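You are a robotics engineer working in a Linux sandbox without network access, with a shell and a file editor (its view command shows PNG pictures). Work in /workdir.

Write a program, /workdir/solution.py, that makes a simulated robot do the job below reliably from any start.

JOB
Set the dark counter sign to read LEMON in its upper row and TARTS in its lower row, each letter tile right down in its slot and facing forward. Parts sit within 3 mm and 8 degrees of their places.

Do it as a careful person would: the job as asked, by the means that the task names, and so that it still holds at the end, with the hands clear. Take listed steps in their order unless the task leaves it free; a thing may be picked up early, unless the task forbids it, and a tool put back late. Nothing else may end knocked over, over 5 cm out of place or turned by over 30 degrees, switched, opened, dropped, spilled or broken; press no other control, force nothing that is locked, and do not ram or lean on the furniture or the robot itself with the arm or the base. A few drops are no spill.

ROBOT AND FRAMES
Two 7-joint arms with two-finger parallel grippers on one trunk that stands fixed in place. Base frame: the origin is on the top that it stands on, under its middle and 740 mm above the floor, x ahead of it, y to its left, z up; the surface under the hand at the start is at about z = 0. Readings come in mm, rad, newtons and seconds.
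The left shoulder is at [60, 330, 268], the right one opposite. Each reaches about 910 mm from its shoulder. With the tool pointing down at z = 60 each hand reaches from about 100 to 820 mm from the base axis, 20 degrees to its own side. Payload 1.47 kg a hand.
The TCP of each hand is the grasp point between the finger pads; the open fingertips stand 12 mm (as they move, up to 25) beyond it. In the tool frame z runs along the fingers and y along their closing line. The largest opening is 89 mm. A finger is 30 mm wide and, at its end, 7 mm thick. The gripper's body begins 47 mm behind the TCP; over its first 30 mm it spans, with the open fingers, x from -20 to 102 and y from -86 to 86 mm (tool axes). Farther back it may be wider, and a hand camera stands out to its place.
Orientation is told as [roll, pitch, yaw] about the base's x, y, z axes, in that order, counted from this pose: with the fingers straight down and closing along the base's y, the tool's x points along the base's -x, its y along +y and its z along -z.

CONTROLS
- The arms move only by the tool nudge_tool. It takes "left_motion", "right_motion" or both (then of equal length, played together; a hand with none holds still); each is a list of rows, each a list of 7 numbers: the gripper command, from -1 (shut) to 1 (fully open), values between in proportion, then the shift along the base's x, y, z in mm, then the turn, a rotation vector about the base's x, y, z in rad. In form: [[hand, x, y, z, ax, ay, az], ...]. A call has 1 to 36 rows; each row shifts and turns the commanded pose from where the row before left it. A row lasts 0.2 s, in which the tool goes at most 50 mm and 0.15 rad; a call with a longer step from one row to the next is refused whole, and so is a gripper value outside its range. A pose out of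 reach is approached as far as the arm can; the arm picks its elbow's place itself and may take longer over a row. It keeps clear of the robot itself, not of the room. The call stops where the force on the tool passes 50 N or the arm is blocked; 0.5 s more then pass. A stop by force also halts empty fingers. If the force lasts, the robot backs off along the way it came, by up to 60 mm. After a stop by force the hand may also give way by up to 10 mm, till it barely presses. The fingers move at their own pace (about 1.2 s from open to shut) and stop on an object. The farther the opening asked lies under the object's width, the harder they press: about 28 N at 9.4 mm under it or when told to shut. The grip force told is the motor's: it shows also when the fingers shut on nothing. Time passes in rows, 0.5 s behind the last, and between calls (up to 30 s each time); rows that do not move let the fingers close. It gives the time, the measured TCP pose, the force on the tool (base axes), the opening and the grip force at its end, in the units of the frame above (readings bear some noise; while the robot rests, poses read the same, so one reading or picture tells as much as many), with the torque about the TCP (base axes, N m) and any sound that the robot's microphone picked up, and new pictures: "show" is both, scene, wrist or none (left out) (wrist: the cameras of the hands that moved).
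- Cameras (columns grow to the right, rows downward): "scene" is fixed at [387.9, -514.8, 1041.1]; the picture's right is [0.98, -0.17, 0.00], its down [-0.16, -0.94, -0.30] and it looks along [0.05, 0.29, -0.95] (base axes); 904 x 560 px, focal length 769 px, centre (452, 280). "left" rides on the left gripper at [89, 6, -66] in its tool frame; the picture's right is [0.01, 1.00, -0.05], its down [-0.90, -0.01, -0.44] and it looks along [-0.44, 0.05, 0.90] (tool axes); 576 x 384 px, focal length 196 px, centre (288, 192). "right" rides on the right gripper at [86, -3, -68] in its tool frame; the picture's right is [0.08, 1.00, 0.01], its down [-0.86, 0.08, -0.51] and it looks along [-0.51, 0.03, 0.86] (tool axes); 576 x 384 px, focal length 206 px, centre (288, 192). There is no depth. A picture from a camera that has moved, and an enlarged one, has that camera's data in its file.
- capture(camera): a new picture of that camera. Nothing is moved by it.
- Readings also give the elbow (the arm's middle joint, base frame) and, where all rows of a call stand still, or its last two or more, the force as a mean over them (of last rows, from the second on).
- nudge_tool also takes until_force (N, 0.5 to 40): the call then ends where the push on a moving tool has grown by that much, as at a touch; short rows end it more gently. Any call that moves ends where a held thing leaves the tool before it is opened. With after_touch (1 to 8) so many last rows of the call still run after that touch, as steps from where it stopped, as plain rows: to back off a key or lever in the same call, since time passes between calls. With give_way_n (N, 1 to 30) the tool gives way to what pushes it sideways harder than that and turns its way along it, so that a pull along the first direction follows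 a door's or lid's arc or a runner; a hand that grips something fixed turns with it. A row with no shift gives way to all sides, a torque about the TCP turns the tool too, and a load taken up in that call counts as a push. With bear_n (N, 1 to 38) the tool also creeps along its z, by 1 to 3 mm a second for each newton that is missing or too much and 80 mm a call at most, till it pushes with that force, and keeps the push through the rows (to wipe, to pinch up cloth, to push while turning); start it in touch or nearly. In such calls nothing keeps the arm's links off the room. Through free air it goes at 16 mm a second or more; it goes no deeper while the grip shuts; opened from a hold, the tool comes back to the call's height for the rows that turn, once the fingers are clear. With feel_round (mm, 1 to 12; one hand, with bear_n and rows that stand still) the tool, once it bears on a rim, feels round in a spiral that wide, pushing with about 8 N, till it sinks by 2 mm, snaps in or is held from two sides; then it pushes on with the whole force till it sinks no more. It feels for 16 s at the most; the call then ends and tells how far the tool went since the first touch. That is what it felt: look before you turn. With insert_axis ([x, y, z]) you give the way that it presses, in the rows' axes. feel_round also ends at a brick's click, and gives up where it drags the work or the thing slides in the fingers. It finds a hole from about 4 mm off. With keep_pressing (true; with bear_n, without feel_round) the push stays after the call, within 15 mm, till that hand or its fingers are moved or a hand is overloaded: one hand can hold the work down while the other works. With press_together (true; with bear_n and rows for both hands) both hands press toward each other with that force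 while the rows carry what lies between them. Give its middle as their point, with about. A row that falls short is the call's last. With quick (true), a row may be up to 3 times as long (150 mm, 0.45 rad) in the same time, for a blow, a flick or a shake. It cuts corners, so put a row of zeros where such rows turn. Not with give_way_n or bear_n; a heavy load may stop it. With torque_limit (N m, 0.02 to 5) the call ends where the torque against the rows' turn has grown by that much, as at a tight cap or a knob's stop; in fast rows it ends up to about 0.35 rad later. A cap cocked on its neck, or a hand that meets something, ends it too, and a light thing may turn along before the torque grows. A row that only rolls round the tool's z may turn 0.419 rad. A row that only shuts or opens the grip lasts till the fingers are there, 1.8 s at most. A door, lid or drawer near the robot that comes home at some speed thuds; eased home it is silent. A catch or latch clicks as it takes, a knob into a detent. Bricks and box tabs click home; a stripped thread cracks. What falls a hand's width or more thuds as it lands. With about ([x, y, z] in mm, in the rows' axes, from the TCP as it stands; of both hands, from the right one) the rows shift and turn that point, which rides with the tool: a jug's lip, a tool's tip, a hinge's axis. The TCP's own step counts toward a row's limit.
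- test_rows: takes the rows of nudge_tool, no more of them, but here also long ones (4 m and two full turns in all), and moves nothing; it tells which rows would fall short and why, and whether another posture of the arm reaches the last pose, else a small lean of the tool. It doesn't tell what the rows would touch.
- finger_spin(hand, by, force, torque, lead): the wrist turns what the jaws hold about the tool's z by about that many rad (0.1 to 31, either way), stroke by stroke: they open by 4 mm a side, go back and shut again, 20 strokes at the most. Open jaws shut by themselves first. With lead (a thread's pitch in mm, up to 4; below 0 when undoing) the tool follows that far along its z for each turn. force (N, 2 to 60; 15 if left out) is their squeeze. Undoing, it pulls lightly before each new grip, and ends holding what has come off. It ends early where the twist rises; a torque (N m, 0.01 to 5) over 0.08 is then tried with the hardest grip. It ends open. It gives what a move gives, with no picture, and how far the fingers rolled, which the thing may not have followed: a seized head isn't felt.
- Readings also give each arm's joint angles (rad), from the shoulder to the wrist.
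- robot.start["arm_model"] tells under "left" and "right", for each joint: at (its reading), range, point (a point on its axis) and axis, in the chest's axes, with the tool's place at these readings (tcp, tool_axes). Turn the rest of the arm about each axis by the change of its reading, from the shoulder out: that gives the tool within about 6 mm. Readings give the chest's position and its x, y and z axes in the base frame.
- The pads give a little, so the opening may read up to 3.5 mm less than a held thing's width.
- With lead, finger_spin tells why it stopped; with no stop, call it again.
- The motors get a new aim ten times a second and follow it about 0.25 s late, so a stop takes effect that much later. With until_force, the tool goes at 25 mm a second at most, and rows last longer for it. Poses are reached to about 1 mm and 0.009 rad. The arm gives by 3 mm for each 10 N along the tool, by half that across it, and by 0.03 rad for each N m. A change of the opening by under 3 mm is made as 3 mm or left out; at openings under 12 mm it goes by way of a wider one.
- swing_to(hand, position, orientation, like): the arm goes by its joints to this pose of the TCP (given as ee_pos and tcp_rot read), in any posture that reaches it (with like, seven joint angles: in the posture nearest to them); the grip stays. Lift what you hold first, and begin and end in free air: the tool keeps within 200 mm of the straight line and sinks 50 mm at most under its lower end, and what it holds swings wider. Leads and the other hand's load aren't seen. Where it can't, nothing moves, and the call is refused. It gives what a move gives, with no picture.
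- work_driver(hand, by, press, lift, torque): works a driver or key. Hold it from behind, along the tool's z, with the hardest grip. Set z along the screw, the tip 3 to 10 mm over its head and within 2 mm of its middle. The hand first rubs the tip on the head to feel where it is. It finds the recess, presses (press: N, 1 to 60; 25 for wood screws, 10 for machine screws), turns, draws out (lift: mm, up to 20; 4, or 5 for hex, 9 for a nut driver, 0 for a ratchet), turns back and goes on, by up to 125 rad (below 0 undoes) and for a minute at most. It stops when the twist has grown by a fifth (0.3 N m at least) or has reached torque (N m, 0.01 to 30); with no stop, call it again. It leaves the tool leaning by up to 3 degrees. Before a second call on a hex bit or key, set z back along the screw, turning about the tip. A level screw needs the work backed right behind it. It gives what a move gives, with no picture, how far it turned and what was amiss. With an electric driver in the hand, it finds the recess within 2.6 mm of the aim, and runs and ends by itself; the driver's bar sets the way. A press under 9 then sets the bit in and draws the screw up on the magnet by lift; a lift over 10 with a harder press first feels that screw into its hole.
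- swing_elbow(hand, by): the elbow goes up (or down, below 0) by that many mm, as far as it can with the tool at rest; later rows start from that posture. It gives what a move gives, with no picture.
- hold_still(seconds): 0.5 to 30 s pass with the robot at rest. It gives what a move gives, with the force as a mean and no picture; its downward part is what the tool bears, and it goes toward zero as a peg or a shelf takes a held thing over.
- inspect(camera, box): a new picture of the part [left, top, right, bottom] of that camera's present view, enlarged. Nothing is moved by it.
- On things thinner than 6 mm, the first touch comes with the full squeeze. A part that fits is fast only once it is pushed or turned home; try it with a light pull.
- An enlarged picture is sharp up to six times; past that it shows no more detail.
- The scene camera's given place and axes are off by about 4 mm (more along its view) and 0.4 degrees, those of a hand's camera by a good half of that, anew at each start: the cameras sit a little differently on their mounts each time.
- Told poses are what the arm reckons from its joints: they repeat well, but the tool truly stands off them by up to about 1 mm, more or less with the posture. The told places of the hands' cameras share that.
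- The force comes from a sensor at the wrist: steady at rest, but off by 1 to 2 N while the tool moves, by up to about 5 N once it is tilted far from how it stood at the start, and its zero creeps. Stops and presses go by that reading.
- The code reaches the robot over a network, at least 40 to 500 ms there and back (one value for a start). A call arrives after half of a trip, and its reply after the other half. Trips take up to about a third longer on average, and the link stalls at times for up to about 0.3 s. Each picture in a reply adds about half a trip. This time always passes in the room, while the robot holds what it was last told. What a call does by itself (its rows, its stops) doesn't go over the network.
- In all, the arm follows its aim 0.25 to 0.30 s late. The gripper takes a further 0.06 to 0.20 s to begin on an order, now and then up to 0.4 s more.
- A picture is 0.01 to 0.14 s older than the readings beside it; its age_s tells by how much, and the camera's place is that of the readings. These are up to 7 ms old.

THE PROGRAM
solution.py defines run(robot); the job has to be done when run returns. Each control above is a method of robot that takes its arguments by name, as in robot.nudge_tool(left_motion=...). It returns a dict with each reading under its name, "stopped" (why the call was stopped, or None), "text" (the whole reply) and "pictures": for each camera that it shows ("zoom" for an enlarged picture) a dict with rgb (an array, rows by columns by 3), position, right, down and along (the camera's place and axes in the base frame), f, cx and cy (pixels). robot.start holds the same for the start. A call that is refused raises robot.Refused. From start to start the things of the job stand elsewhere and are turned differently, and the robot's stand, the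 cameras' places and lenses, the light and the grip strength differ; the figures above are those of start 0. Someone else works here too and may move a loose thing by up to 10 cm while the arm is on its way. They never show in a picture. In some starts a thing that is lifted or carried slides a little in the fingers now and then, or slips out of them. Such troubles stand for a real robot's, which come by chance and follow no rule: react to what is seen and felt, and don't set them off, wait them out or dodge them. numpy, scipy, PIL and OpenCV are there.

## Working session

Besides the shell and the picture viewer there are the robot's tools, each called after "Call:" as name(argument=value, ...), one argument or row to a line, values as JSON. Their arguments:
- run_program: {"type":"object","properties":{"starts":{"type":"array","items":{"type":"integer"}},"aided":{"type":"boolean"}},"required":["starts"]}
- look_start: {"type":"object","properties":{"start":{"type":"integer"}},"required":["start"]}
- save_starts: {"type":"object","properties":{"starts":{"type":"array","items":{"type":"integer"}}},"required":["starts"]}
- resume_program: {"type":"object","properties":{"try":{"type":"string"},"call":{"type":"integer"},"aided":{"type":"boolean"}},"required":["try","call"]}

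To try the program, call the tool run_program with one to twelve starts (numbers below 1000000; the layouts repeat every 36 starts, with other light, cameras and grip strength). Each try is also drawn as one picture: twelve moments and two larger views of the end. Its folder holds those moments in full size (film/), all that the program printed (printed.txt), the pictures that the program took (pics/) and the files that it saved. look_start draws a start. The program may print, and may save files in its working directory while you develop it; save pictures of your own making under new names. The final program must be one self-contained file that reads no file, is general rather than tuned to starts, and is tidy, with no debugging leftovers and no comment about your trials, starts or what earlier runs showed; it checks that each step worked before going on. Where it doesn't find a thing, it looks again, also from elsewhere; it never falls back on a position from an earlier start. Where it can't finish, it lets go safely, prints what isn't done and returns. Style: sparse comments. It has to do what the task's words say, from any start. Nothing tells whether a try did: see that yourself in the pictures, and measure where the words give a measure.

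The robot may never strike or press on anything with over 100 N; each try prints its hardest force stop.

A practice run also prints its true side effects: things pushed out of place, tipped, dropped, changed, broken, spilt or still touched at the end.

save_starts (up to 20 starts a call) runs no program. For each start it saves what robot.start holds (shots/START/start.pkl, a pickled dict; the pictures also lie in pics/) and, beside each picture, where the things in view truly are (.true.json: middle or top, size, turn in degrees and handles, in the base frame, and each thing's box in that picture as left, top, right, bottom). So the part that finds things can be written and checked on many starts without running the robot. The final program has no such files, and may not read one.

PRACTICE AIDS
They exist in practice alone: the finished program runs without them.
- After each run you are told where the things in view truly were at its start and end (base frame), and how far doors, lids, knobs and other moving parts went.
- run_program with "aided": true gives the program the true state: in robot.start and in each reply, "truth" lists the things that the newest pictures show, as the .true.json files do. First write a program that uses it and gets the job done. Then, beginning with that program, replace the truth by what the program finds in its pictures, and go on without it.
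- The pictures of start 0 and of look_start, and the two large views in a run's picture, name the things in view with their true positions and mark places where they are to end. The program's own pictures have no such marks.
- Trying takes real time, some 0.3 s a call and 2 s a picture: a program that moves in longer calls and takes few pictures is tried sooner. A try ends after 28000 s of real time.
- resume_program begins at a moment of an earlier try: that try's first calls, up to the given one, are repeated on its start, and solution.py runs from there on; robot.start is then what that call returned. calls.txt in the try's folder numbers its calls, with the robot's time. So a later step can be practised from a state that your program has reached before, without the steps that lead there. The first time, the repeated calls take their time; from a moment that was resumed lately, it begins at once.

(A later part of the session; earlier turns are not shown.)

Call:
run_program(
  starts=[0,1,29,2],
  aided=true,
)

```text
start 0: the program ran to its end; ended at 1067 s after 520 calls; force stops 0; side effects: none; picture: runs/021_start0/film.png
truly, at the start (base frame, mm): counter sign middle [434.0, -139.0, 25.0], turned 134.0 degrees; letter t tile middle [629.0, -504.0, 26.0], turned 93.0 degrees; letter a tile middle [643.0, -225.0, 66.0], turned 129.0 degrees; letter r tile middle [170.0, -108.0, 66.0], turned 104.0 degrees; letter t tile middle [536.0, -409.0, 26.0], turned -122.0 degrees; letter s tile middle [442.0, -366.0, 26.0], turned -29.0 degrees; letter l tile middle [148.0, -24.0, 66.0], turned 105.0 degrees; letter e tile middle [99.0, -37.0, 38.0], turned 105.0 degrees; letter m tile middle [696.0, -294.0, 66.0], turned 129.0 degrees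; letter o tile middle [110.0, -79.0, 38.0], turned 104.0 degrees; letter n tile middle [290.0, -158.0, 26.0], turned -60.0 degrees; sign card middle [666.0, -77.0, 94.0], turned -48.0 degrees; letter c tile middle [159.0, -66.0, 66.0], turned -75.0 degrees; letter h tile middle [181.0, -150.0, 66.0], turned -75.0 degrees; letter p tile middle [669.0, -259.0, 66.0], turned -52.0 degrees; letter block middle [138.0, -94.0, 25.0], turned -75.0 degrees
truly, at the end (base frame, mm): counter sign middle [427.0, -141.0, 25.0], turned 133.0 degrees; letter t tile middle [504.0, -188.0, 38.0], turned 134.0 degrees; letter a tile middle [474.0, -157.0, 38.0], turned 133.0 degrees; letter r tile middle [444.0, -125.0, 38.0], turned 133.0 degrees; letter t tile middle [415.0, -93.0, 38.0], turned 134.0 degrees; letter s tile middle [385.0, -61.0, 38.0], turned 132.0 degrees; letter l tile middle [467.0, -223.0, 66.0], turned 134.0 degrees; letter e tile middle [437.0, -191.0, 66.0], turned 133.0 degrees; letter m tile middle [408.0, -160.0, 66.0], turned 133.0 degrees; letter o tile middle [378.0, -128.0, 66.0], turned 134.0 degrees; letter n tile middle [348.0, -96.0, 66.0], turned 133.0 degrees; sign card middle [666.0, -77.0, 94.0], turned -48.0 degrees; letter p tile middle [669.0, -259.0, 66.0], turned -52.0 degrees; letter c tile middle [159.0, -66.0, 66.0], turned -75.0 degrees; letter h tile middle [181.0, -150.0, 66.0], turned -75.0 degrees; letter block middle [661.0, -293.0, 25.0], turned -52.0 degrees
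[99] surveyed 14 176.4
[326] Trying again: the tile is not seen in its slot
[357] surveyed 14 720.6
[520] The sign reads LEMON TARTS.
[520] calls 521 pics 163 real 1238 cpu 200

start 1: the program ran to its end; ended at 998 s after 483 calls; force stops 0; side effects: none; picture: runs/021_start1/film.png
truly, at the start (base frame, mm): counter sign middle [450.0, -192.0, 25.0], turned -175.0 degrees; letter t tile middle [308.0, -457.0, 25.0], turned 60.0 degrees; letter a tile middle [457.0, 113.0, 66.0], turned 120.0 degrees; letter r tile middle [474.0, -418.0, 66.0], turned 90.0 degrees; letter t tile middle [324.0, -375.0, 25.0], turned -26.0 degrees; letter s tile middle [303.0, -312.0, 25.0], turned 164.0 degrees; letter l tile middle [282.0, 267.0, 25.0], turned 167.0 degrees; letter e tile middle [501.0, 38.0, 66.0], turned 120.0 degrees; letter m tile middle [435.0, 50.0, 37.0], turned 120.0 degrees; letter o tile middle [474.0, -330.0, 66.0], turned 90.0 degrees; letter n tile middle [278.0, 29.0, 25.0], turned -102.0 degrees; letter p tile middle [474.0, -374.0, 66.0], turned -90.0 degrees; letter c tile middle [479.0, 76.0, 66.0], turned -60.0 degrees; letter h tile middle [522.0, 0.0, 66.0], turned -60.0 degrees; letter block middle [446.0, -396.0, 25.0], turned -90.0 degrees; letter u tile middle [474.0, -461.0, 66.0], turned -90.0 degrees
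truly, at the end (base frame, mm): counter sign middle [445.0, -183.0, 25.0], turned 180.0 degrees; letter t tile middle [402.0, -159.0, 37.0], turned -180.0 degrees; letter a tile middle [489.0, -160.0, 37.0], turned 180.0 degrees; letter r tile middle [445.0, -160.0, 37.0], turned -178.0 degrees; letter t tile middle [533.0, -160.0, 38.0], turned -179.0 degrees; letter s tile middle [358.0, -159.0, 37.0], turned 180.0 degrees; letter l tile middle [533.0, -211.0, 66.0], turned -180.0 degrees; letter e tile middle [489.0, -211.0, 66.0], turned 180.0 degrees; letter m tile middle [445.0, -211.0, 66.0], turned -180.0 degrees; letter o tile middle [402.0, -211.0, 66.0], turned -179.0 degrees; letter n tile middle [358.0, -211.0, 66.0], turned -179.0 degrees; letter h tile middle [523.0, 0.0, 66.0], turned -60.0 degrees; letter c tile middle [479.0, 76.0, 66.0], turned -60.0 degrees; letter block middle [466.0, 43.0, 25.0], turned -60.0 degrees; letter p tile middle [474.0, -374.0, 66.0], turned -90.0 degrees; sign card middle [701.0, -218.0, 97.0], turned -89.0 degrees
[55] surveyed 14 91.3
[380] Trying again: a stand is not seen where it was
[403] surveyed 14 841.3
[483] The sign reads LEMON TARTS.
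[483] calls 484 pics 148 real 1136 cpu 148

start 29: the program ran to its end; ended at 1237 s after 611 calls; force stops 0; side effects: none; picture: runs/021_start29/film.png
truly, at the start (base frame, mm): counter sign middle [423.0, 110.0, 18.0], turned -31.0 degrees; letter t tile middle [53.0, 74.0, 19.0], turned -47.0 degrees; letter a tile middle [785.0, 180.0, 59.0], turned -15.0 degrees; letter r tile middle [268.0, -74.0, 59.0], turned 3.0 degrees; letter t tile middle [195.0, 135.0, 19.0], turned -131.0 degrees; letter s tile middle [279.0, 164.0, 19.0], turned -36.0 degrees; letter l tile middle [757.0, 240.0, 30.0], turned -15.0 degrees; letter e tile middle [798.0, 229.0, 30.0], turned 165.0 degrees; letter m tile middle [702.0, 202.0, 59.0], turned 165.0 degrees; letter o tile middle [181.0, -78.0, 59.0], turned 3.0 degrees; letter n tile middle [591.0, 166.0, 19.0], turned 161.0 degrees; letter h tile middle [660.0, 213.0, 59.0], turned 165.0 degrees; sign card middle [413.0, -246.0, 81.0], turned -161.0 degrees; letter p tile middle [225.0, -76.0, 59.0], turned -177.0 degrees; letter c tile middle [743.0, 191.0, 59.0], turned 165.0 degrees; letter block middle [730.0, 223.0, 18.0], turned 165.0 degrees
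truly, at the end (base frame, mm): counter sign middle [422.0, 113.0, 18.0], turned -31.0 degrees; letter t tile middle [335.0, 137.0, 30.0], turned -31.0 degrees; letter a tile middle [373.0, 115.0, 30.0], turned -30.0 degrees; letter r tile middle [410.0, 93.0, 30.0], turned -29.0 degrees; letter t tile middle [447.0, 71.0, 30.0], turned -31.0 degrees; letter s tile middle [484.0, 49.0, 31.0], turned -30.0 degrees; letter l tile middle [362.0, 181.0, 59.0], turned -30.0 degrees; letter e tile middle [399.0, 159.0, 59.0], turned -31.0 degrees; letter m tile middle [436.0, 136.0, 59.0], turned -31.0 degrees; letter o tile middle [473.0, 114.0, 59.0], turned -31.0 degrees; letter n tile middle [511.0, 92.0, 59.0], turned -31.0 degrees; letter p tile middle [225.0, -76.0, 59.0], turned -177.0 degrees; sign card middle [413.0, -246.0, 81.0], turned -161.0 degrees; letter block middle [202.0, -50.0, 18.0], turned -177.0 degrees; letter u tile middle [138.0, -80.0, 59.0], turned -177.0 degrees; letter h tile middle [660.0, 213.0, 59.0], turned 165.0 degrees
[98] surveyed 14 162.2
[176] Trying again: a swing ended early: stopped (left hand): the held thing left the tool; the commanded pose is now the measured one
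[176] Trying again: the tile has left the fingers
[202] surveyed 14 379.1
[396] Trying again: the other arm cannot make way
[571] Trying again: the other arm cannot make way
[611] The sign reads LEMON TARTS.
[611] calls 612 pics 177 real 1474 cpu 227

start 2: the program ran to its end; ended at 1497 s after 747 calls; force stops 0; side effects: none; picture: runs/021_start2/film.png
truly, at the start (base frame, mm): counter sign middle [292.0, -150.0, 21.0], turned -55.0 degrees; letter t tile middle [370.0, -543.0, 22.0], turned -88.0 degrees; letter a tile middle [116.0, 142.0, 63.0], turned 143.0 degrees; letter r tile middle [475.0, -312.0, 63.0], turned 141.0 degrees; letter t tile middle [286.0, -453.0, 22.0], turned -148.0 degrees; letter s tile middle [303.0, -351.0, 22.0], turned 10.0 degrees; letter l tile middle [28.0, 149.0, 22.0], turned 65.0 degrees; letter e tile middle [186.0, 89.0, 63.0], turned 143.0 degrees; letter m tile middle [121.0, 74.0, 34.0], turned 143.0 degrees; letter o tile middle [543.0, -367.0, 63.0], turned 141.0 degrees; letter n tile middle [191.0, 22.0, 34.0], turned 143.0 degrees; letter p tile middle [509.0, -339.0, 63.0], turned -39.0 degrees; letter u tile middle [577.0, -394.0, 63.0], turned -39.0 degrees; letter block middle [509.0, -375.0, 21.0], turned -39.0 degrees; letter h tile middle [222.0, 63.0, 63.0], turned -37.0 degrees; letter c tile middle [151.0, 116.0, 63.0], turned -37.0 degrees
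truly, at the end (base frame, mm): counter sign middle [279.0, -152.0, 21.0], turned -63.0 degrees; letter t tile middle [218.0, -85.0, 34.0], turned -63.0 degrees; letter a tile middle [238.0, -123.0, 36.0], turned -63.0 degrees; letter r tile middle [258.0, -163.0, 34.0], turned -62.0 degrees; letter t tile middle [278.0, -202.0, 34.0], turned -62.0 degrees; letter s tile middle [297.0, -241.0, 34.0], turned -63.0 degrees; letter l tile middle [264.0, -62.0, 63.0], turned -62.0 degrees; letter e tile middle [284.0, -101.0, 63.0], turned -63.0 degrees; letter m tile middle [304.0, -140.0, 63.0], turned -62.0 degrees; letter o tile middle [323.0, -179.0, 63.0], turned -63.0 degrees; letter n tile middle [343.0, -218.0, 63.0], turned -62.0 degrees; letter h tile middle [221.0, 63.0, 63.0], turned -37.0 degrees; letter c tile middle [151.0, 116.0, 63.0], turned -37.0 degrees; letter block middle [152.0, 81.0, 21.0], turned -37.0 degrees
[101] surveyed 14 168.6
[171] Trying again: a move ended early: stopped in row 3 (right hand): the force on the tool changed by as much as was asked; the commanded pose now l
[171] Trying again: the tile has left the fingers
[220] surveyed 14 391.5
[245] Trying again: a stand is not seen where it was
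[318] surveyed 14 593.4
[357] Trying again: the tile has slid in the fingers
[365] Trying again: the tile has slid in the fingers
[385] Trying again: a move ended early: stopped in row 5 (right hand): the force on the tool changed by as much as was asked; the commanded pose now l
[439] surveyed 13 844.2
[747] The sign reads LEMON TARTS.
[747] calls 748 pics 222 real 1818 cpu 338
```

```bash
cd /workdir && cat t_calls.py; cut -c1-140 runs/021_start1/out.txt | head -230
```

```text
from lib import *
import sys
L=pickle.load(open(sys.argv[1]+'/log.pkl','rb'))
for r in sys.argv[2:]:
    a,b=map(int,r.split('-'))
    for i in range(a,min(b+1,len(L))):
        n,k,o=L[i]; h=k.get('hand') or k.get('camera') or ('left' if 'left_motion' in k else 'right')
        if not isinstance(o,dict): print(i,n,h,'REFUSED',o[:60]); continue
        if n in('inspect','capture'):
            p=next(np.array(x[2][h+'_ee_pos']) for x in L[i::-1] if isinstance(x[2],dict) and 'left_ee_pos' in x[2])
            print(i,n,h,[(t['name'][:8],t['centre'],t['yaw'],t.get('tilt')) for t in o.get('truth') or [] if 'centre' in t and norm(np.array(t['centre'])[:2]-p[:2])<(120 if 'counter' in t['name'] else 30)]); continue
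        m=np.array(k.get(h+'_motion',[[0]*7]))
        print(i,n[:5],h,m[:,1:4].sum(0).round(1),o[h+'_ee_pos'],o[h+'_contact_force'],o[h+'_width'],o['time_s'],(o['stopped'] or '')[24:70])
[55] calibrated [0.98 0.99 1.   1.   0.99 0.99 0.97 1.   1.   0.94 1.   1.  ] [ 450.6 -191.8   -0.7] 229.3
[55] surveyed 14 91.3
[85] carry T [ 324. -375.   32.] right 0.7 [ 0.  0. -1.] [ 535. -160.   43.] 146.5
[87]    tile 1.0 45 [-0.3 -0.3  0. ] 0.1
[89]    tile 1.0 47 [ 0.2 -0.1  0. ] 0.7
[91]    width -0.1 [0.2, -0.2, -0.3] 28.4
[94]    grip 3.93 [0.2 0.  0.8] 0.2
[95]    rack 1.0 103 [-0.1  0.1 -0.6] 0.2
[97]    grip 3.73 [0.6 0.  0.3] 0.4
[98]    rack 1.0 97 [-0.3  0.  -1. ] 0.1
[100]    touch [-0.  -0.2  9.6] [-0.1, -0.2, -0.2] 185.2
[101]    feel [2.1 2.  2.6] 202.5 
[102]    bear [ 0.4 -0.5  4.5] [-3.8, 1.6, 10.2]
[103]    bear [ 0.7 -0.5  4.4] [-5.0, 0.4, 13.6]
[104]    bear [ 0.7 -0.6  3.4] [-4.9, -0.3, 16.3]
[105]    bear [ 0.8 -0.5  2.3] [-6.1, -0.8, 18.3]
[106]    bear [ 0.8 -0.4  2.3] [-5.4, -1.3, 18.5]
[110]    rack 1.0 92 [ 1.3 -0.3 -1.1] 0.4
[110]    sits 3.5 1.0 1.1
[111] carry T [ 308. -457.   32.] right 0.3 [ 0.  0. -1.] [ 406. -172.   42.] 214.5
[113]    tile 1.0 45 [-0.  -0.4  0. ] 0.5
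[115]    tile 0.98 47 [-0.2  0.1  0. ] 0.5
[117]    width -0.1 [0.1, -0.2, -0.1] 28.0
[120]    grip 3.77 [-0.3  0.   0.7] 0.2
[121]    rack 1.0 102 [ 0.6  0.2 -0.6] 0.0
[123]    grip 3.75 [-0.4  0.   1. ] 0.5
[124]    rack 1.0 63 [-0.3 -0.1 -0.7] 0.1
[126]    touch [0.3 0.3 9.2] [0.2, -0.2, -0.1] 244.6
[127]    feel [0.2 0.5 3.6] 261.9 
[128]    bear [0.1 0.1 5.5] [-1.9, -4.3, 15.0]
[129]    bear [0.3 0.3 4.3] [-2.1, -3.4, 16.5]
[130]    bear [0.6 0.1 2.3] [-2.6, -3.5, 17.0]
[131]    bear [0.7 0.1 2.2] [-2.3, -3.4, 16.8]
[135]    rack 1.0 51 [-0.5  0.2 -0.6] 0.2
[135]    sits 3.59 0.2 0.0
[136] carry R [ 474. -418.   72.] right 0.2 [ 0.  0. -1.] [ 449. -168.   43.] 273.1
[138]    rack 1.0 236 [ 0.6 -0.3  0.3] 0.1
[138]    tile 1.0 32 [0.1 0.  0. ] 0.5
[140]    rack 1.0 149 [-0.3 -0.3  0.3] 0.0
[140]    tile 1.0 28 [-0. -0.  0.] 0.7
[142]    width -0.1 [0.0, -0.2, 0.0] 28.4
[146]    grip 3.77 [-0.9  0.   1. ] 0.1
[147]    rack 0.93 135 [ 0.4  0.2 -0.4] 0.0
[149]    grip 3.12 [-0.3  0.   0.6] 0.2
[150]    rack 1.0 64 [-0.4 -0.4 -0.8] 0.0
[152]    touch [-0.2  0.   8.6] [0.0, 0.2, 0.1] 304.1
[153]    feel [ 0.5 -0.5  3.2] 321.4 
[154]    bear [-0.1  0.1  5.1] [1.2, -2.5, 12.5]
[155]    bear [0.  0.2 4.7] [0.0, -3.3, 16.4]
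[156]    bear [0.2 0.5 2. ] [-0.8, -3.3, 16.7]
[157]    bear [0.2 0.4 1.6] [-1.7, -2.9, 20.4]
[158]    bear [0.2 0.4 1.6] [-1.7, -2.9, 20.5]
[162]    rack 1.0 74 [-2.3  0.3 -0.3] 1.8
[162]    sits 3.45 0.0 -0.6
[163] carry S [ 303. -311.   32.] left 1.0 [ 0.  0. -1.] [ 360. -172.   43.] 333.8
[167]    tile 1.0 45 [ 0.6 -0.7  0. ] 0.1
[169]    tile 0.94 47 [-1.2  0.5  0. ] 0.3
[171]    width -0.1 [0.4, 0.2, 0.4] 28.0
[174]    grip 3.83 [ 0.1  0.  -0.2] 0.7
[175]    rack 0.84 134 [ 0.5 -0.7  0.2] 0.2
[177]    grip 3.68 [ 0.3  0.  -0.1] 1.6
[178]    rack 0.99 98 [0.3 0.5 1.2] 0.3
[180]    touch [-1.1 -0.3  7.5] [0.0, 0.3, 0.6] 371.6
[181]    feel [-1.  -1.8  2.3] 388.9 
[182]    bear [0.3 0.1 4.2] [1.3, 3.2, 10.5]
[183]    bear [0.3 0.1 4.2] [-0.1, 4.8, 14.2]
[184]    bear [0.3 0.3 3.5] [0.2, 4.8, 16.4]
[185]    bear [0.3 0.1 1.2] [0.7, 5.7, 17.0]
[186]    bear [0.3 0.  0.7] [-0.2, 7.5, 20.3]
[187]    bear [0.4 0.  0.7] [0.0, 7.4, 20.2]
[191]    rack 0.95 86 [ 0.2 -0.9  1.3] 0.4
[191]    sits 3.59 0.0 0.0
[192] carry A [458. 114.  72.] left 0.3 [ 0.  0. -1.] [ 492. -167.   45.] 402.5
[194]    rack 0.97 231 [-0.  -0.5  1.1] 0.0
[194]    tile 0.93 30 [ 0.1 -0.2  0. ] 0.6
[196]    rack 1.0 117 [ 0.3 -0.1  0.9] 0.1
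[196]    tile 1.0 26 [ 0.1 -0.2  0. ] 0.6
[198]    width -0.1 [0.2, 0.3, 0.1] 28.2
[202]    grip 3.83 [-0.8  0.   1. ] 0.2
[203]    rack 0.91 199 [-0.3 -0.4  0.7] 0.3
[205]    grip 3.62 [ 2.3  0.  -4.3] 0.4
[206]    rack 0.86 145 [-0.1  0.1  0.7] 0.0
[208]    touch [-0.6 -0.5  8.3] [0.5, 0.2, 0.7] 433.6
[209]    feel [-0.8 -0.2  4. ] 451.0 
[210]    bear [0.  0.3 6. ] [-2.5, 0.9, 12.3]
[211]    bear [0.  0.1 5.9] [-3.2, 2.5, 15.3]
[212]    bear [ 0.9 -0.4  5.1] [-3.5, 3.3, 17.7]
[213]    bear [ 1.1 -0.3  4.8] [-2.9, 2.7, 17.6]
[217]    rack 0.9 146 [0.1 1.  1.4] 0.4
[217]    sits 3.52 4.2 2.3
[220]    rack 0.89 206 [-0.1 -0.5  0.5] 0.1
[224]    bear [ 0.5 -0.   8.3] [0.1, 1.7, 3.5]
[225]    bear [ 0.3 -0.4  8.6] [-0.3, 0.9, 7.2]
[226]    bear [ 0.3 -0.7  8.5] [-1.4, 1.6, 10.0]
[227]    bear [-0.4 -0.9  7.9] [-2.0, 0.5, 12.0]
[228]    bear [-0.4 -0.8  7.8] [-3.3, 0.8, 15.1]
[229]    bear [ 0.2 -1.1  7.3] [-4.8, 1.0, 18.6]
[230]    bear [-0.2 -0.6  6.7] [-4.7, 0.9, 19.8]
[231]    bear [ 0.4 -0.4  4.2] [-5.2, 1.4, 20.5]
[232]    bear [ 0.2 -0.2  4.2] [-4.8, 0.9, 22.5]
[233]    bear [ 0.2 -0.2  4.1] [-6.6, 2.4, 27.0]
[234]    bear [ 0.2 -0.2  4.1] [-6.5, 2.4, 27.0]
[234]    press 0.1
[237] carry N [278.  29.  32.] left 0.4 [ 0.  0. -1.] [ 364. -225.   72.] 492.6
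[239]    tile 1.0 45 [ 1.  -0.9  0. ] 0.3
[241]    tile 1.0 47 [-0.9  0.   0. ] 0.0
[243]    width -0.1 [0.2, 0.3, 0.2] 28.1
[246]    grip 3.85 [ 0.1  0.  -0.7] 0.2
[247]    rack 0.92 198 [-0.1 -0.   0.1] 0.3
[249]    grip 3.88 [-0.1  0.  -0.6] 1.0
[250]    rack 0.97 126 [-0.1  0.6  0.7] 0.2
[252]    touch [-0.4 -0.3  8.3] [0.2, 0.2, 0.5] 523.4
[253]    feel [-2.1  1.2  1. ] 540.7 
[254]    bear [ 0.1 -0.3  2.5] [-2.5, 3.1, 11.8]
[255]    bear [ 0.2 -0.2  1.8] [-2.7, 2.3, 14.6]
[256]    bear [ 0.2 -0.3  1.8] [-3.6, 3.9, 17.9]
[257]    bear [ 0.2 -0.3  1.8] [-3.6, 4.0, 17.7]
[261]    rack 0.97 119 [-2.2  1.   0.9] 0.3
[261]    sits 3.47 0.2 0.0
[262] carry L [284. 268.  32.] right 0.9 [ 0.  0. -1.] [ 536. -213.   73.] 551.8
[266]    tile 1.0 45 [-0.5 -0.5  0. ] 0.8
[268]    tile 1.0 47 [ 0.1 -0.1  0. ] 0.3
[270]    width -0.1 [0.1, 0.0, 0.3] 28.0
[273]    grip 3.73 [-1.   0.   1.5] 0.2
[274]    rack 0.98 235 [ 0.1  0.  -0.4] 0.2
[276]    grip 3.95 [-0.1  0.  -0.6] 0.3
[277]    rack 0.97 185 [-0.3 -0.2 -0.4] 0.0
[279]    touch [0.5 1.  8.7] [0.0, -0.1, 0.4] 588.9
[280]    feel [0.2 1.1 3.9] 606.2 
[281]    bear [0.1 0.  5.9] [1.1, -2.9, 11.1]
[282]    bear [0.2 0.  5.8] [-0.8, -3.3, 15.1]
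[283]    bear [0.1 0.  4.9] [-1.5, -4.1, 19.3]
[284]    bear [0.1 0.  4.9] [-1.5, -4.1, 19.1]
[288]    rack 0.99 195 [ 0.1  3.1 -0.7] 1.1
[288]    sits 3.94 4.8 0.0
[291]    rack 0.98 245 [ 0.4  0.  -0.6] 0.0
[295]    bear [0.3 0.4 8.3] [-1.5, -0.3, 3.7]
[296]    bear [0.3 0.3 8.3] [-3.1, -0.1, 8.9]
[297]    bear [0.8 0.4 8.5] [-4.2, -0.3, 12.2]
[298]    bear [1.1 0.1 8.5] [-3.7, -0.7, 15.0]
[299]    bear [ 1.  -0.5  7.7] [-5.3, -0.3, 19.1]
[300]    bear [0.7 0.  7. ] [-4.7, -0.6, 21.1]
[301]    bear [0.9 0.  4. ] [-4.0, -0.7, 20.8]
[302]    bear [ 0.9 -0.1  3.9] [-2.9, -0.8, 23.5]
[303]    bear [ 1.  -0.1  3.9] [-5.2, -1.3, 27.5]
[304]    bear [ 0.9 -0.1  4. ] [-1.8, -0.7, 26.1]
[304]    press -0.0
[307] carry M [435.  50.  44.] left 0.8 [ 0.  0. -1.] [ 448. -215.   71.] 646.0
[310]    rack 0.99 285 [-0.1 -0.1  1.1] 0.0
[310]    tile 1.0 45 [0.1 0.1 0. ] 0.6
[312]    rack 0.99 170 [ 0.2 -0.1  0.8] 0.1
[312]    tile 0.98 45 [ 0.2 -0.2  0. ] 0.6
[314]    width -0.1 [0.3, 0.1, 0.0] 28.0
[320]    grip 3.82 [-0.1  0.   0.2] 0.0
[321]    rack 0.94 312 [ 0.4 -0.4  0.4] 0.0
[323]    grip 3.76 [-0.3  0.   0.2] 0.2
[324]    rack 0.99 223 [-0.2 -0.   1.1] 0.0
[326]    touch [ 0.1 -0.2  8.9] [0.3, 0.2, 0.3] 684.0
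[327]    feel [ 0.  -0.8  3.6] 701.4 
[328]    bear [0.2 0.1 5.5] [-2.3, 4.6, 13.3]
[329]    bear [0.2 0.  5.4] [-1.3, 3.8, 15.1]
[330]    bear [0.5 0.  4.8] [-2.0, 4.7, 17.1]
[331]    bear [ 0.6 -0.2  4.6] [-2.1, 5.9, 17.9]
[335]    rack 0.97 186 [1.  0.1 1. ] 0.9
[335]    sits 3.7 3.2 -1.1
[338]    rack 0.93 334 [ 0.4 -0.4  0.4] 0.1
[342]    bear [0.2 0.2 7.3] [0.1, -0.6, 2.8]
[343]    bear [ 0.3 -0.1  7.3] [-0.2, 0.5, 6.9]
[344]    bear [ 0.3 -0.2  7.3] [-1.3, 1.7, 9.8]
[345]    bear [ 0.2 -0.7  7.4] [-1.7, 1.6, 12.1]
[346]    bear [ 0.2 -0.8  7.3] [-2.0, 1.1, 15.7]
[347]    bear [ 0.  -0.1  5.6] [-1.3, 1.4, 16.3]
[348]    bear [0.1 0.3 4.4] [-3.6, 3.2, 18.3]
[349]    bear [ 0.1 -0.1  4.4] [-4.5, 3.8, 21.6]
[350]    bear [ 0.1 -0.1  4.4] [-4.4, 4.1, 25.2]
[351]    bear [ 0.2 -0.1  4.4] [-4.3, 4.1, 25.1]
[351]    press 0.4
[354] carry O [ 474. -331.   72.] right 0.8 [ 0.  0. -1.] [ 406. -217.   72.] 740.4
[357]    rack 1.0 142 [0.2 0.3 0.6] 0.0
[357]    tile 1.0 32 [-0. -0.  0.] 0.4
[359]    rack 1.0 94 [-0.2  0.2  0.5] 0.0
[359]    tile 1.0 28 [-0.   0.1  0. ] 0.9
[361]    width -0.1 [0.1, -0.2, 0.1] 27.9
[365]    grip 3.83 [-0.3  0.   0.6] 0.2
[366]    rack 0.99 311 [-0.2  0.7 -0. ] 0.2
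[368]    grip 3.42 [0.2 0.  0.2] 0.4
[369]    rack 1.0 202 [ 0.  -0.4  0.6] 0.1
[371]    touch [-0.1 -0.   8.1] [-0.4, 0.1, 0.2] 773.2
[372]    feel [-3.1  6.2  3.5] 790.5 
[373]    bear [0.7 0.5 5.6] [-6.3, -2.6, 14.7]
[374]    bear [1.  0.4 5.1] [-4.9, -2.8, 16.9]
[375]    bear [1.1 0.4 5.1] [-4.7, -2.8, 16.7]
[379]    rack 0.54 197 [-2.3 -1.1 -0.1] 1.8
[380] Trying again: a stand is not seen where it was
[403] surveyed 14 841.3
[406]    rack 0.93 328 [ 0.4 -0.6  0.6] 0.3
[410]    bear [ 0.  -0.4  8.4] [-0.7, 0.3, 3.2]
[411]    bear [-0.1 -0.3  8.4] [-0.3, 0.4, 6.7]
[412]    bear [-0.2 -0.6  8.3] [-1.0, 1.4, 9.4]
[413]    bear [-0.5 -1.1  8.2] [-2.2, 1.7, 12.1]
[414]    bear [-0.5 -1.1  8.1] [-2.6, 0.6, 15.4]
[415]    bear [-0.5 -1.1  7.9] [-3.3, 1.3, 18.0]
[416]    bear [0.3 0.5 4.1] [-3.2, 2.5, 17.0]
[417]    bear [0.4 0.1 4.1] [-3.5, 3.7, 20.4]
[418]    bear [ 0.4 -0.4  4.2] [-4.6, 5.3, 23.4]
[419]    bear [ 0.3 -0.9  4.2] [-5.0, 5.3, 27.0]
[420]    bear [ 0.2 -0.9  4.2] [-3.6, 3.7, 26.1]
[420]    press 0.2
[423] carry E [502.  37.  72.] left 0.3 [ 0.  0. -1.] [ 491. -212.   72.] 899.0
[425]    rack 0.99 256 [0.4 0.6 0.8] 0.1
[425]    tile 1.0 32 [0.1 0.2 0. ] 0.6
[427]    rack 0.97 137 [ 0.  -0.2  0.5] 0.0
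[427]    tile 1.0 26 [0.  0.2 0. ] 0.7
[429]    width -0.1 [0.1, 0.6, 0.5] 28.4
[433]    grip 3.82 [-0.3  0.   0.2] 0.1
[434]    rack 0.94 385 [-0.1 -0.1  0.2] 0.1
[436]    grip 3.57 [ 1.4  0.  -0.7] 0.9
[437]    rack 0.97 272 [0.1 0.1 0.8] 0.0
[439]    touch [-0.1 -0.1  7.8] [0.1, 0.3, 0.6] 929.2
[440]    feel [-1.   0.4  4.1] 946.6 
[441]    bear [-0.1  0.1  6.1] [3.5, -1.1, 8.6]
[442]    bear [-0.1  0.1  6.1] [2.2, 0.6, 12.7]
[443]    bear [-0.1  0.1  6.1] [1.5, 2.0, 15.6]
[444]    bear [-0.1  0.   6.1] [0.5, 3.0, 18.2]
[445]    bear [-0.1  0.   6. ] [0.5, 3.0, 18.3]
[449]    rack 0.98 244 [-1.4  0.6  1. ] 0.4
[449]    sits 3.43 5.2 0.0
[452]    rack 0.93 392 [0.6 0.2 0.4] 0.1
[456]    bear [-0.2  0.1  8.9] [-0.3, 1.3, 3.5]
[457]    bear [ 0.2 -0.2  8.7] [-0.9, 0.7, 5.5]
```

View /workdir/runs/021_start2/film.png

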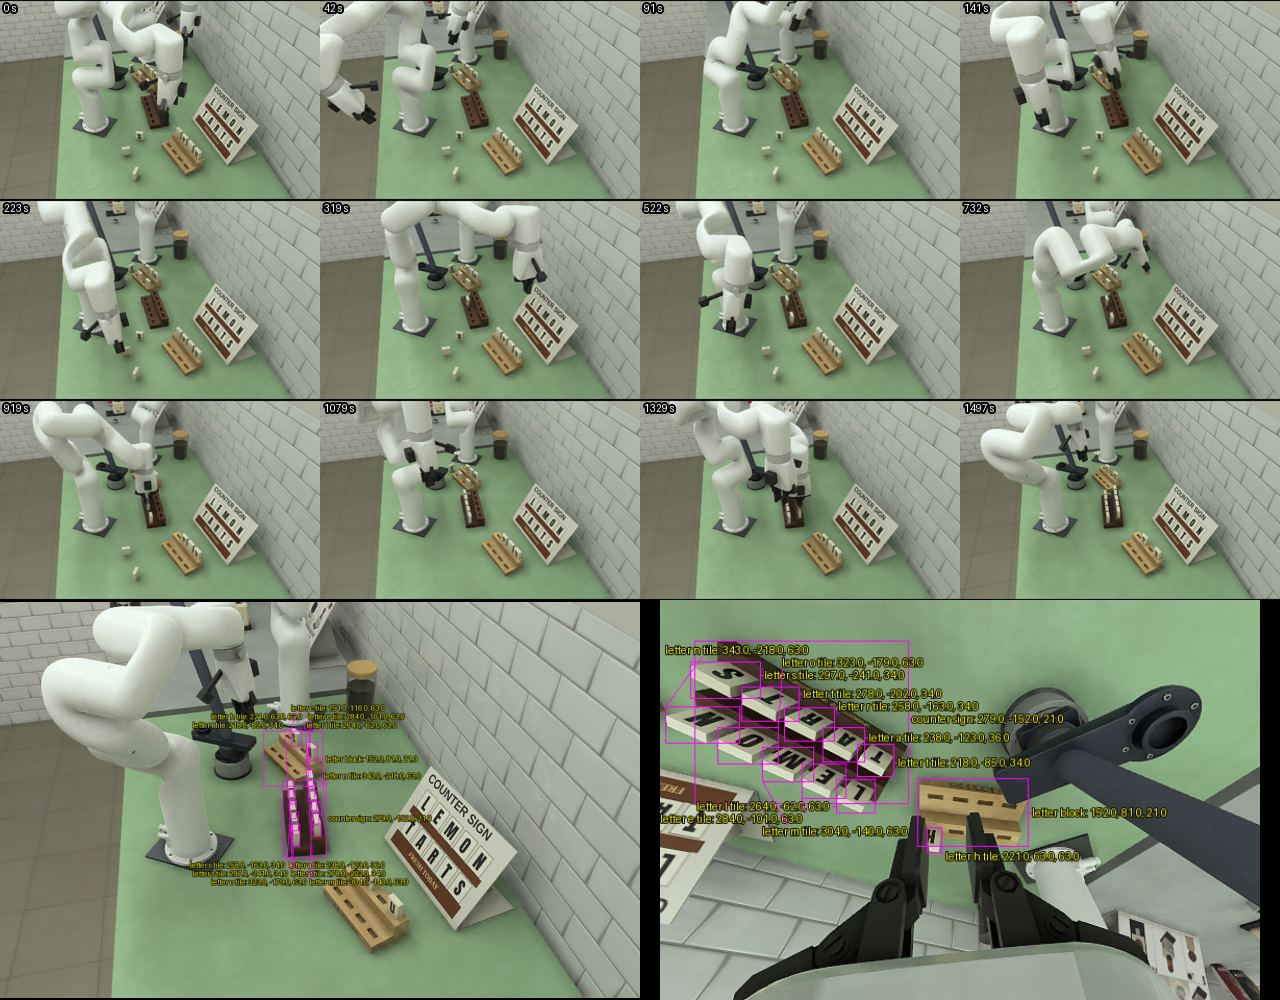

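```bash
cd /workdir && grep -n "SLOT_DEPTH\|TANG_HALF\|TILE_HALF" src/d_fit.py | head -5; for s in 0 29 2; do echo == $s; grep -E "touch|feel|sits|press|Trying|proof|carry" runs/021_start$s/out.txt | sed -E 's/ +/ /g' | cut -c1-95 | awk '/carry/{printf "\n%s ", $1 $3; next} /touch/{gsub(/\] \[.*/,"]"); $1=""; printf "%s", $0; next} {$1=""; printf "%s", $0}'; echo; done
```

```text
6:TILE_HALF = np.array([18.0, 7.0, 22.0])
7:TANG_HALF = np.array([13.0, 4.5, 6.0])
8:TILE_FOOT = TILE_HALF[2] + 2 * TANG_HALF[2]
10:SLOT_PITCH, SLOT_DEPTH = 46.0, 11.5
38:    tang = np.array(box_edges((0, 0, TANG_HALF[2] - TILE_FOOT), TANG_HALF, 0.0))
== 0

[130]E  touch [0.2 0.2 9.3] feel [ 0.6 -0.5 1.1] 299.1 it sank and bears again, or is held from two sides; the com sits 3.6 2.0 3.4 press 1.3 press 1.4 press 1.2
[196]S  touch [0.2 0.1 8.9] feel [-0.8 -0.5 0.8] 412.4 sits 3.62 1.5 2.3
[221]T  touch [-0.1 0.7 7.5] feel [ 1.8 1.4 -0.4] 475.2 sits 3.86 1.5 1.1
[246]R  touch [0.5 0. 8.9] feel [-2.5 1.2 1.7] 538.2 sits 3.67 0.0 1.1
[274]A  touch [ 0.3 -0.4 7.6] feel [ 1. -0.3 1.7] 600.3 sits 3.8 1.2 1.7
[301]T  touch [ 0.3 -0.2 8.7] feel [-4.6 0.8 3. ] 661.7 sits 2.08 10.8 -6.3 Trying again: the tile is not seen in its slot press 0.6
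[378]M  touch [ 0.3 -0. 7.5] feel [-0.1 0.5 0.8] 826.3 it sank and bears again, or is held from two sides; the com sits 3.66 0.5 2.3
[408]N  touch [-0.1 -0.2 8.7] feel [0.6 0.3 5.5] 890.0 sits 3.42 3.2 2.9 press 0.7
[452]O  touch [0.1 0.1 8.4] feel [ 0. -0.2 4.2] 987.4 sits 3.65 1.0 1.7
[482]L  touch [ 0.4 -0.2 9.3] feel [1.4 0.3 3.4] 1047.7 sits 3.43 1.0 1.1 proofread ETARTSMNOL
== 29

[135]T  touch [-0.3 0.6 8.4] feel [-0.5 0.8 -0.3] 294.3 sits 3.84 1.0 0.6
[161]A  Trying again: a swing ended early: stopped (left hand): the held thing left the tool; the Trying again: the tile has left the fingers
[205]A 
[230]A 
[252]A  touch [0.4 0.1 8.6] feel [-0.5 0.6 -0.8] 563.5 sits 3.57 1.8 0.6
[280]L  touch [ 0. -1. 8.8] feel [ 0.2 -0.7 2.3] 625.3 sits 3.92 3.5 2.9 press 0.7
[323]E  touch [-0. -0.3 8.1] feel [-0. 0. 4.3] 714.6 sits 3.25 4.8 -1.1 press 0.3
[368]T  touch [0.3 0.2 8.6] feel [-1.1 1.4 2.9] 802.9 it sank and bears again, or is held from two sides; the com sits 3.85 5.0 2.9 Trying again: the other arm cannot make way press 0.1
[418]O  touch [-0.2 -0.5 8.2] feel [0.2 0.3 3.4] 904.3 sits 3.74 4.0 3.4 press -0.3
[470]S  touch [ 0.7 -0.2 6.5] feel [ 2.6 -1.4 -0.6] 1006.8 sits 3.69 -0.5 2.3
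[499]R  touch [0.2 0.2 6.9] feel [-0.4 0.6 2.8] 1062.8 sits 3.66 3.2 2.9 press -1.1
[543]M  touch [0.4 0.1 7. ] feel [ 2.6 -0.9 -0. ] 1158.5 sits 3.64 0.0 1.1
[571]N  Trying again: the other arm cannot make way
[571]N  touch [ 0.2 -0.1 7.4] feel [-0. 1.1 0.6] 1222.2 sits 3.61 0.0 0.6 proofread TALETOSRMN
== 2

[139]A  Trying again: a move ended early: stopped in row 3 (right hand): the force on the tool ch Trying again: the tile has left the fingers
[220]S  touch [ 0.2 -0.5 9.6] feel [-7.9 -0.2 2.1] 468.7 Trying again: a stand is not seen where it was press 0.6
[340]R  Trying again: the tile has slid in the fingers Trying again: the tile has slid in the fingers Trying again: a move ended early: stopped in row 5 (right hand): the force on the tool ch touch [-0.1 0.4 6.1] feel [ 2.5 -3.1 -0.4] 918.7 sits 3.32 4.8 -0.6 press 0.2
[487]T  touch [ 0. 0.1 10.1] feel [-4.3 1. 2.5] 1011.3 sits 3.65 0.2 2.3
[512]T  touch [-0.2 -0.1 9.2] feel [-0.6 0. 5.8] 1067.7 sits 3.78 5.2 0.6 press 0.6
[553]M  touch [0.1 0.1 8.8] feel [ 0.9 -0.2 2.8] 1164.1 sits 3.7 1.0 1.1
[586]L  touch [0.4 0.1 9.8] feel [ 2.7 -2.6 1.3] 1238.2 sits 3.72 0.5 1.1
[617]N  touch [-0.1 -0.5 9.8] feel [ 0.3 -0.6 2.7] 1301.4 sits 3.8 2.2 0.6 press 0.5
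[664]E  touch [ 0. -0.6 8.6] feel [-0.5 -1. 3.2] 1399.9 sits 3.56 0.5 1.7
[696]O  touch [0.2 0.4 9.5] feel [0.4 0.3 3.2] 1477.8 sits 3.56 1.5 0.0 proofread ASRTTMLNEO
```

```bash
cd /workdir && awk -F'[][]' '($2>=139&&$2<=171)||($2>=340&&$2<=386)||($2>=439&&$2<=466)' runs/021_start2/out.txt | cut -c1-150; python3 t_calls.py runs/021_start2 150-171 350-386 | cut -c1-220
```

```text
[139] carry A [115. 142.  68.] right 1.1 [ 0.  0. -1.] [ 247. -127.   39.] 239.0
[149]    rack 0.98 258 [1.  0.  1.4] 0.1
[149]    tile 1.0 45 [-0. -0.  0.] 0.3
[151]    rack 1.0 216 [-0.3 -0.   1. ] 0.1
[151]    tile 1.0 45 [-0.  0.  0.] 0.8
[153]    width -0.1 [0.0, -0.2, 0.3] 28.0
[163]    grip 3.91 [0.7 0.  4.4] 0.0
[165]    grip 3.79 [-0.9  0.  -0.3] 1.7
[166]    rack 1.0 111 [ 0.1 -0.6 -0.2] 0.0
[168]    grip 3.86 [ 0.2  0.  -0.1] 0.5
[169]    rack 1.0 63 [ 0.3 -0.3 -0.1] 0.0
[171] Trying again: a move ended early: stopped in row 3 (right hand): the force on the tool changed by as much as was asked; the commanded pose now l
[171] Trying again: the tile has left the fingers
[340] carry R [ 475. -311.   68.] right 0.9 [ 0.3  0.  -1. ] [ 267. -165.   39.] 664.9
[343]    rack 1.0 145 [ 0.9 -0.4  0.8] 0.3
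[343]    tile 1.0 28 [-0.  0.  0.] 0.6
[345]    rack 1.0 100 [0.  0.2 0.8] 0.1
[345]    tile 0.96 24 [-0.4  0.4  0. ] 0.5
[347]    width -0.1 [0.3, 0.2, 0.6] 28.1
[353]    grip 3.94 [-0.1  0.   0.2] 0.1
[354]    rack 0.78 178 [-0.4  0.2 -0.7] 0.0
[356]    grip 3.79 [-6.3  0.  -4.3] 11.3
[357] Trying again: the tile has slid in the fingers
[359]    grip 3.66 [5.8 0.  4.8] 12.6
[361]    grip 4.07 [ 0.4  0.  -0. ] 1.5
[362]    rack 0.76 175 [-0.  -0.1 -0.6] 0.0
[364]    grip 3.69 [-5.5  0.  -5.6] 11.4
[365] Trying again: the tile has slid in the fingers
[372]    grip 3.84 [5.9 0.  7.3] 10.5
[379]    grip 3.98 [ 0.2  0.  -0.2] 0.1
[380]    rack 0.77 176 [ 0.1  0.1 -0.8] 0.0
[382]    grip 3.6 [-7.1  0.  -4.6] 11.5
[383]    rack 0.72 114 [ 0.5 -0.7 -0.1] 0.1
[385] Trying again: a move ended early: stopped in row 5 (right hand): the force on the tool changed by as much as was asked; the commanded pose now l
[439] surveyed 13 844.2
[445]    grip 3.77 [ 4.8  0.  17.5] 18.7
[454]    grip 3.97 [ 0.4  0.  -0.6] 0.2
[455]    rack 0.9 171 [ 0.2 -0.5 -0.5] 0.4
[457]    grip 3.65 [-6.4  0.   5.3] 2.5
[458]    rack 0.74 136 [ 0.3 -0.1 -0.4] 0.1
[460]    touch [-0.1  0.4  6.1] [0.5, -0.1, 1.4] 901.6
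[461]    feel [ 2.5 -3.1 -0.4] 918.7 
[462]    bear [0.4 0.  1.5] [-2.4, -1.4, 12.5]
[463]    bear [ 0.3  0.  -0.2] [-1.8, -2.0, 14.4]
[464]    bear [ 0.3  0.  -0.3] [-1.5, -2.0, 14.2]
150 nudge right [  0.9  -0.  -71.7] [115.3, 142.0, 122.0] [0.2, 0.0, 0.5] 22.8 273.8 
151 inspect right [('letter a', [116.0, 142.0, 63.0], 143.0, 0)]
152 nudge right [ -0.2   0.  -29.8] [115.3, 141.8, 92.4] [0.1, -0.2, 0.5] 22.8 276.5 
153 nudge right [0. 0. 0.] [115.3, 141.8, 92.3] [0.0, -0.2, 0.3] 13.2 277.9 
154 nudge right [0. 0. 4.] [115.4, 141.8, 96.4] [0.4, 0.1, 0.1] 13.2 278.9 
155 nudge right [ 0.   0.  98.5] [115.5, 141.5, 195.5] [0.1, 0.2, 0.0] 13.2 281.0 
156 swing left [0 0 0] [-144.9, 207.2, 406.4] [-0.1, -0.3, -0.3] 23.6 282.5 
157 swing right [0 0 0] [114.7, 141.9, 315.5] [0.1, -0.2, -0.2] 13.2 283.6 
158 swing_to right REFUSED it found no way there; nothing moved
159 swing right [0 0 0] [147.7, 77.7, 208.0] [0.1, -0.2, 0.1] 13.2 285.3 
160 swing right [0 0 0] [212.1, -4.3, 197.4] [-0.2, 0.2, 0.2] 13.2 287.0 
161 swing right [0 0 0] [246.0, -126.4, 253.8] [0.0, 0.2, 0.0] 13.2 289.3 
162 swing right [0 0 0] [247.1, -126.6, 194.4] [0.4, 0.2, 0.1] 13.2 290.4 
163 inspect right [('counter ', [292.0, -150.0, 21.0], -55.0, 0), ('letter a', [248.0, -127.0, 161.0], -55.0, 1)]
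164 swing right [0 0 0] [246.7, -125.8, 198.2] [0.2, 0.1, 0.0] 13.2 292.9 
165 inspect right [('counter ', [292.0, -150.0, 21.0], -55.0, 0), ('letter a', [247.0, -126.0, 165.0], -55.0, 1)]
166 inspect right [('counter ', [292.0, -150.0, 21.0], -55.0, 0), ('letter a', [247.0, -126.0, 165.0], -55.0, 1)]
167 nudge right [   1.1   -2.  -105.5] [247.3, -128.0, 92.6] [0.0, 0.2, 0.1] 13.2 300.3 
168 inspect right [('counter ', [292.0, -150.0, 21.0], -55.0, 0), ('letter a', [247.0, -128.0, 59.0], -55.0, 1)]
169 inspect right [('counter ', [292.0, -150.0, 21.0], -55.0, 0), ('letter a', [247.0, -128.0, 60.0], -55.0, 1)]
170 nudge right [ 0.3 -0.3 -9.9] [249.2, -127.6, 87.8] [0.9, -0.3, 2.5] 0.0 303.3 hand): the force on the tool changed by as muc
171 nudge right [ -1.2  -0.9 110.1] [246.3, -129.5, 197.5] [0.3, 0.2, 0.5] 0.0 305.3 
350 swing left [0 0 0] [159.8, 175.3, 496.3] [-0.1, -0.2, 0.1] 22.8 687.9 
351 swing right [0 0 0] [480.2, -315.1, 253.6] [0.3, -0.1, -0.2] 13.2 688.9 
352 swing right [0 0 0] [264.2, -160.2, 192.1] [0.3, 0.1, 0.4] 13.2 692.1 
353 inspect right [('counter ', [287.0, -152.0, 21.0], -57.0, 0), ('letter r', [268.0, -165.0, 164.0], -57.0, 0)]
354 inspect right [('counter ', [287.0, -152.0, 21.0], -57.0, 0), ('letter r', [268.0, -165.0, 164.0], -57.0, 0)]
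355 nudge right [  -0.4    0.2 -105.7] [263.9, -160.5, 86.2] [0.3, 0.1, 0.1] 13.2 699.6 
356 inspect right [('counter ', [287.0, -152.0, 21.0], -57.0, 0), ('letter r', [267.0, -165.0, 58.0], -57.0, 0)]
357 nudge right [  0.   0. 105.] [263.1, -160.6, 191.8] [0.2, 0.2, 0.1] 13.2 703.1 
358 swing right [0 0 0] [384.9, 15.3, 184.1] [0.6, -0.1, 0.3] 13.2 707.1 
359 inspect right [('letter r', [377.0, 23.0, 158.0], 135.0, 11)]
360 swing right [0 0 0] [263.6, -160.9, 193.2] [-0.1, 0.0, 0.3] 13.2 712.0 
361 inspect right [('counter ', [287.0, -152.0, 21.0], -57.0, 0), ('letter r', [267.0, -165.0, 165.0], -57.0, 1)]
362 inspect right [('counter ', [287.0, -152.0, 21.0], -57.0, 0), ('letter r', [267.0, -165.0, 165.0], -57.0, 1)]
363 nudge right [  -0.1    0.  -105.6] [263.3, -160.4, 87.0] [0.3, 0.2, 0.5] 13.2 719.3 
364 inspect right [('counter ', [287.0, -152.0, 21.0], -57.0, 0), ('letter r', [267.0, -165.0, 59.0], -57.0, 0)]
365 nudge right [  0.    0.  105.7] [263.2, -160.2, 193.9] [0.1, 0.5, 0.2] 13.2 722.9 
366 swing right [0 0 0] [263.0, -159.7, 373.6] [-0.1, 0.3, 0.2] 13.2 724.7 
367 swing right [0 0 0] [344.9, -57.7, 209.2] [-0.2, 0.4, 0.2] 13.2 726.9 
368 swing_to right REFUSED it found no way there; nothing moved
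369 swing right [0 0 0] [350.1, 11.9, 201.4] [0.5, 0.1, 0.6] 13.2 728.8 
370 swing right [0 0 0] [390.9, 41.1, 365.5] [0.3, 0.2, 0.3] 13.2 730.2 
371 swing right [0 0 0] [390.9, 41.3, 183.9] [0.4, 0.0, 0.3] 13.2 731.5 
372 inspect right [('letter r', [399.0, 49.0, 156.0], 45.0, 11)]
373 swing right [0 0 0] [436.8, -7.4, 230.1] [0.2, 0.2, 0.3] 13.2 734.7 
374 swing_to right REFUSED it found no way there; nothing moved
375 swing right [0 0 0] [387.8, -9.1, 186.7] [0.1, 0.3, 0.2] 13.2 736.0 
376 swing right [0 0 0] [352.1, -9.4, 188.4] [-0.2, 0.4, 0.3] 13.2 737.2 
377 swing right [0 0 0] [271.7, 24.4, 276.7] [0.3, 0.5, 0.4] 13.2 738.7 
378 swing right [0 0 0] [263.5, -159.6, 194.1] [0.2, 0.5, 0.5] 13.2 740.5 
379 inspect right [('counter ', [287.0, -152.0, 21.0], -57.0, 0), ('letter r', [267.0, -164.0, 165.0], -57.0, 1)]
380 inspect right [('counter ', [287.0, -152.0, 21.0], -57.0, 0), ('letter r', [267.0, -165.0, 164.0], -57.0, 1)]
381 nudge right [   0.1    0.1 -105.8] [263.3, -159.7, 88.1] [0.0, 0.3, 0.4] 13.2 747.8 
382 inspect right [('counter ', [287.0, -152.0, 21.0], -57.0, 0), ('letter r', [267.0, -165.0, 59.0], -57.0, 1)]
383 inspect right [('counter ', [287.0, -152.0, 21.0], -57.0, 0), ('letter r', [267.0, -165.0, 59.0], -57.0, 1)]
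384 nudge right [ -4.4   6.8 -18.4] [259.0, -153.1, 71.7] [-0.4, 0.2, 1.0] 13.2 751.8 hand): the force on the tool changed by as muc
385 nudge right [  0.    0.3 114.1] [258.8, -152.5, 186.3] [0.2, 0.3, 0.3] 13.2 754.2 
386 nudge right [  0.    0.  100.1] [258.9, -152.8, 286.7] [0.0, 0.5, 0.2] 13.2 755.7 
```

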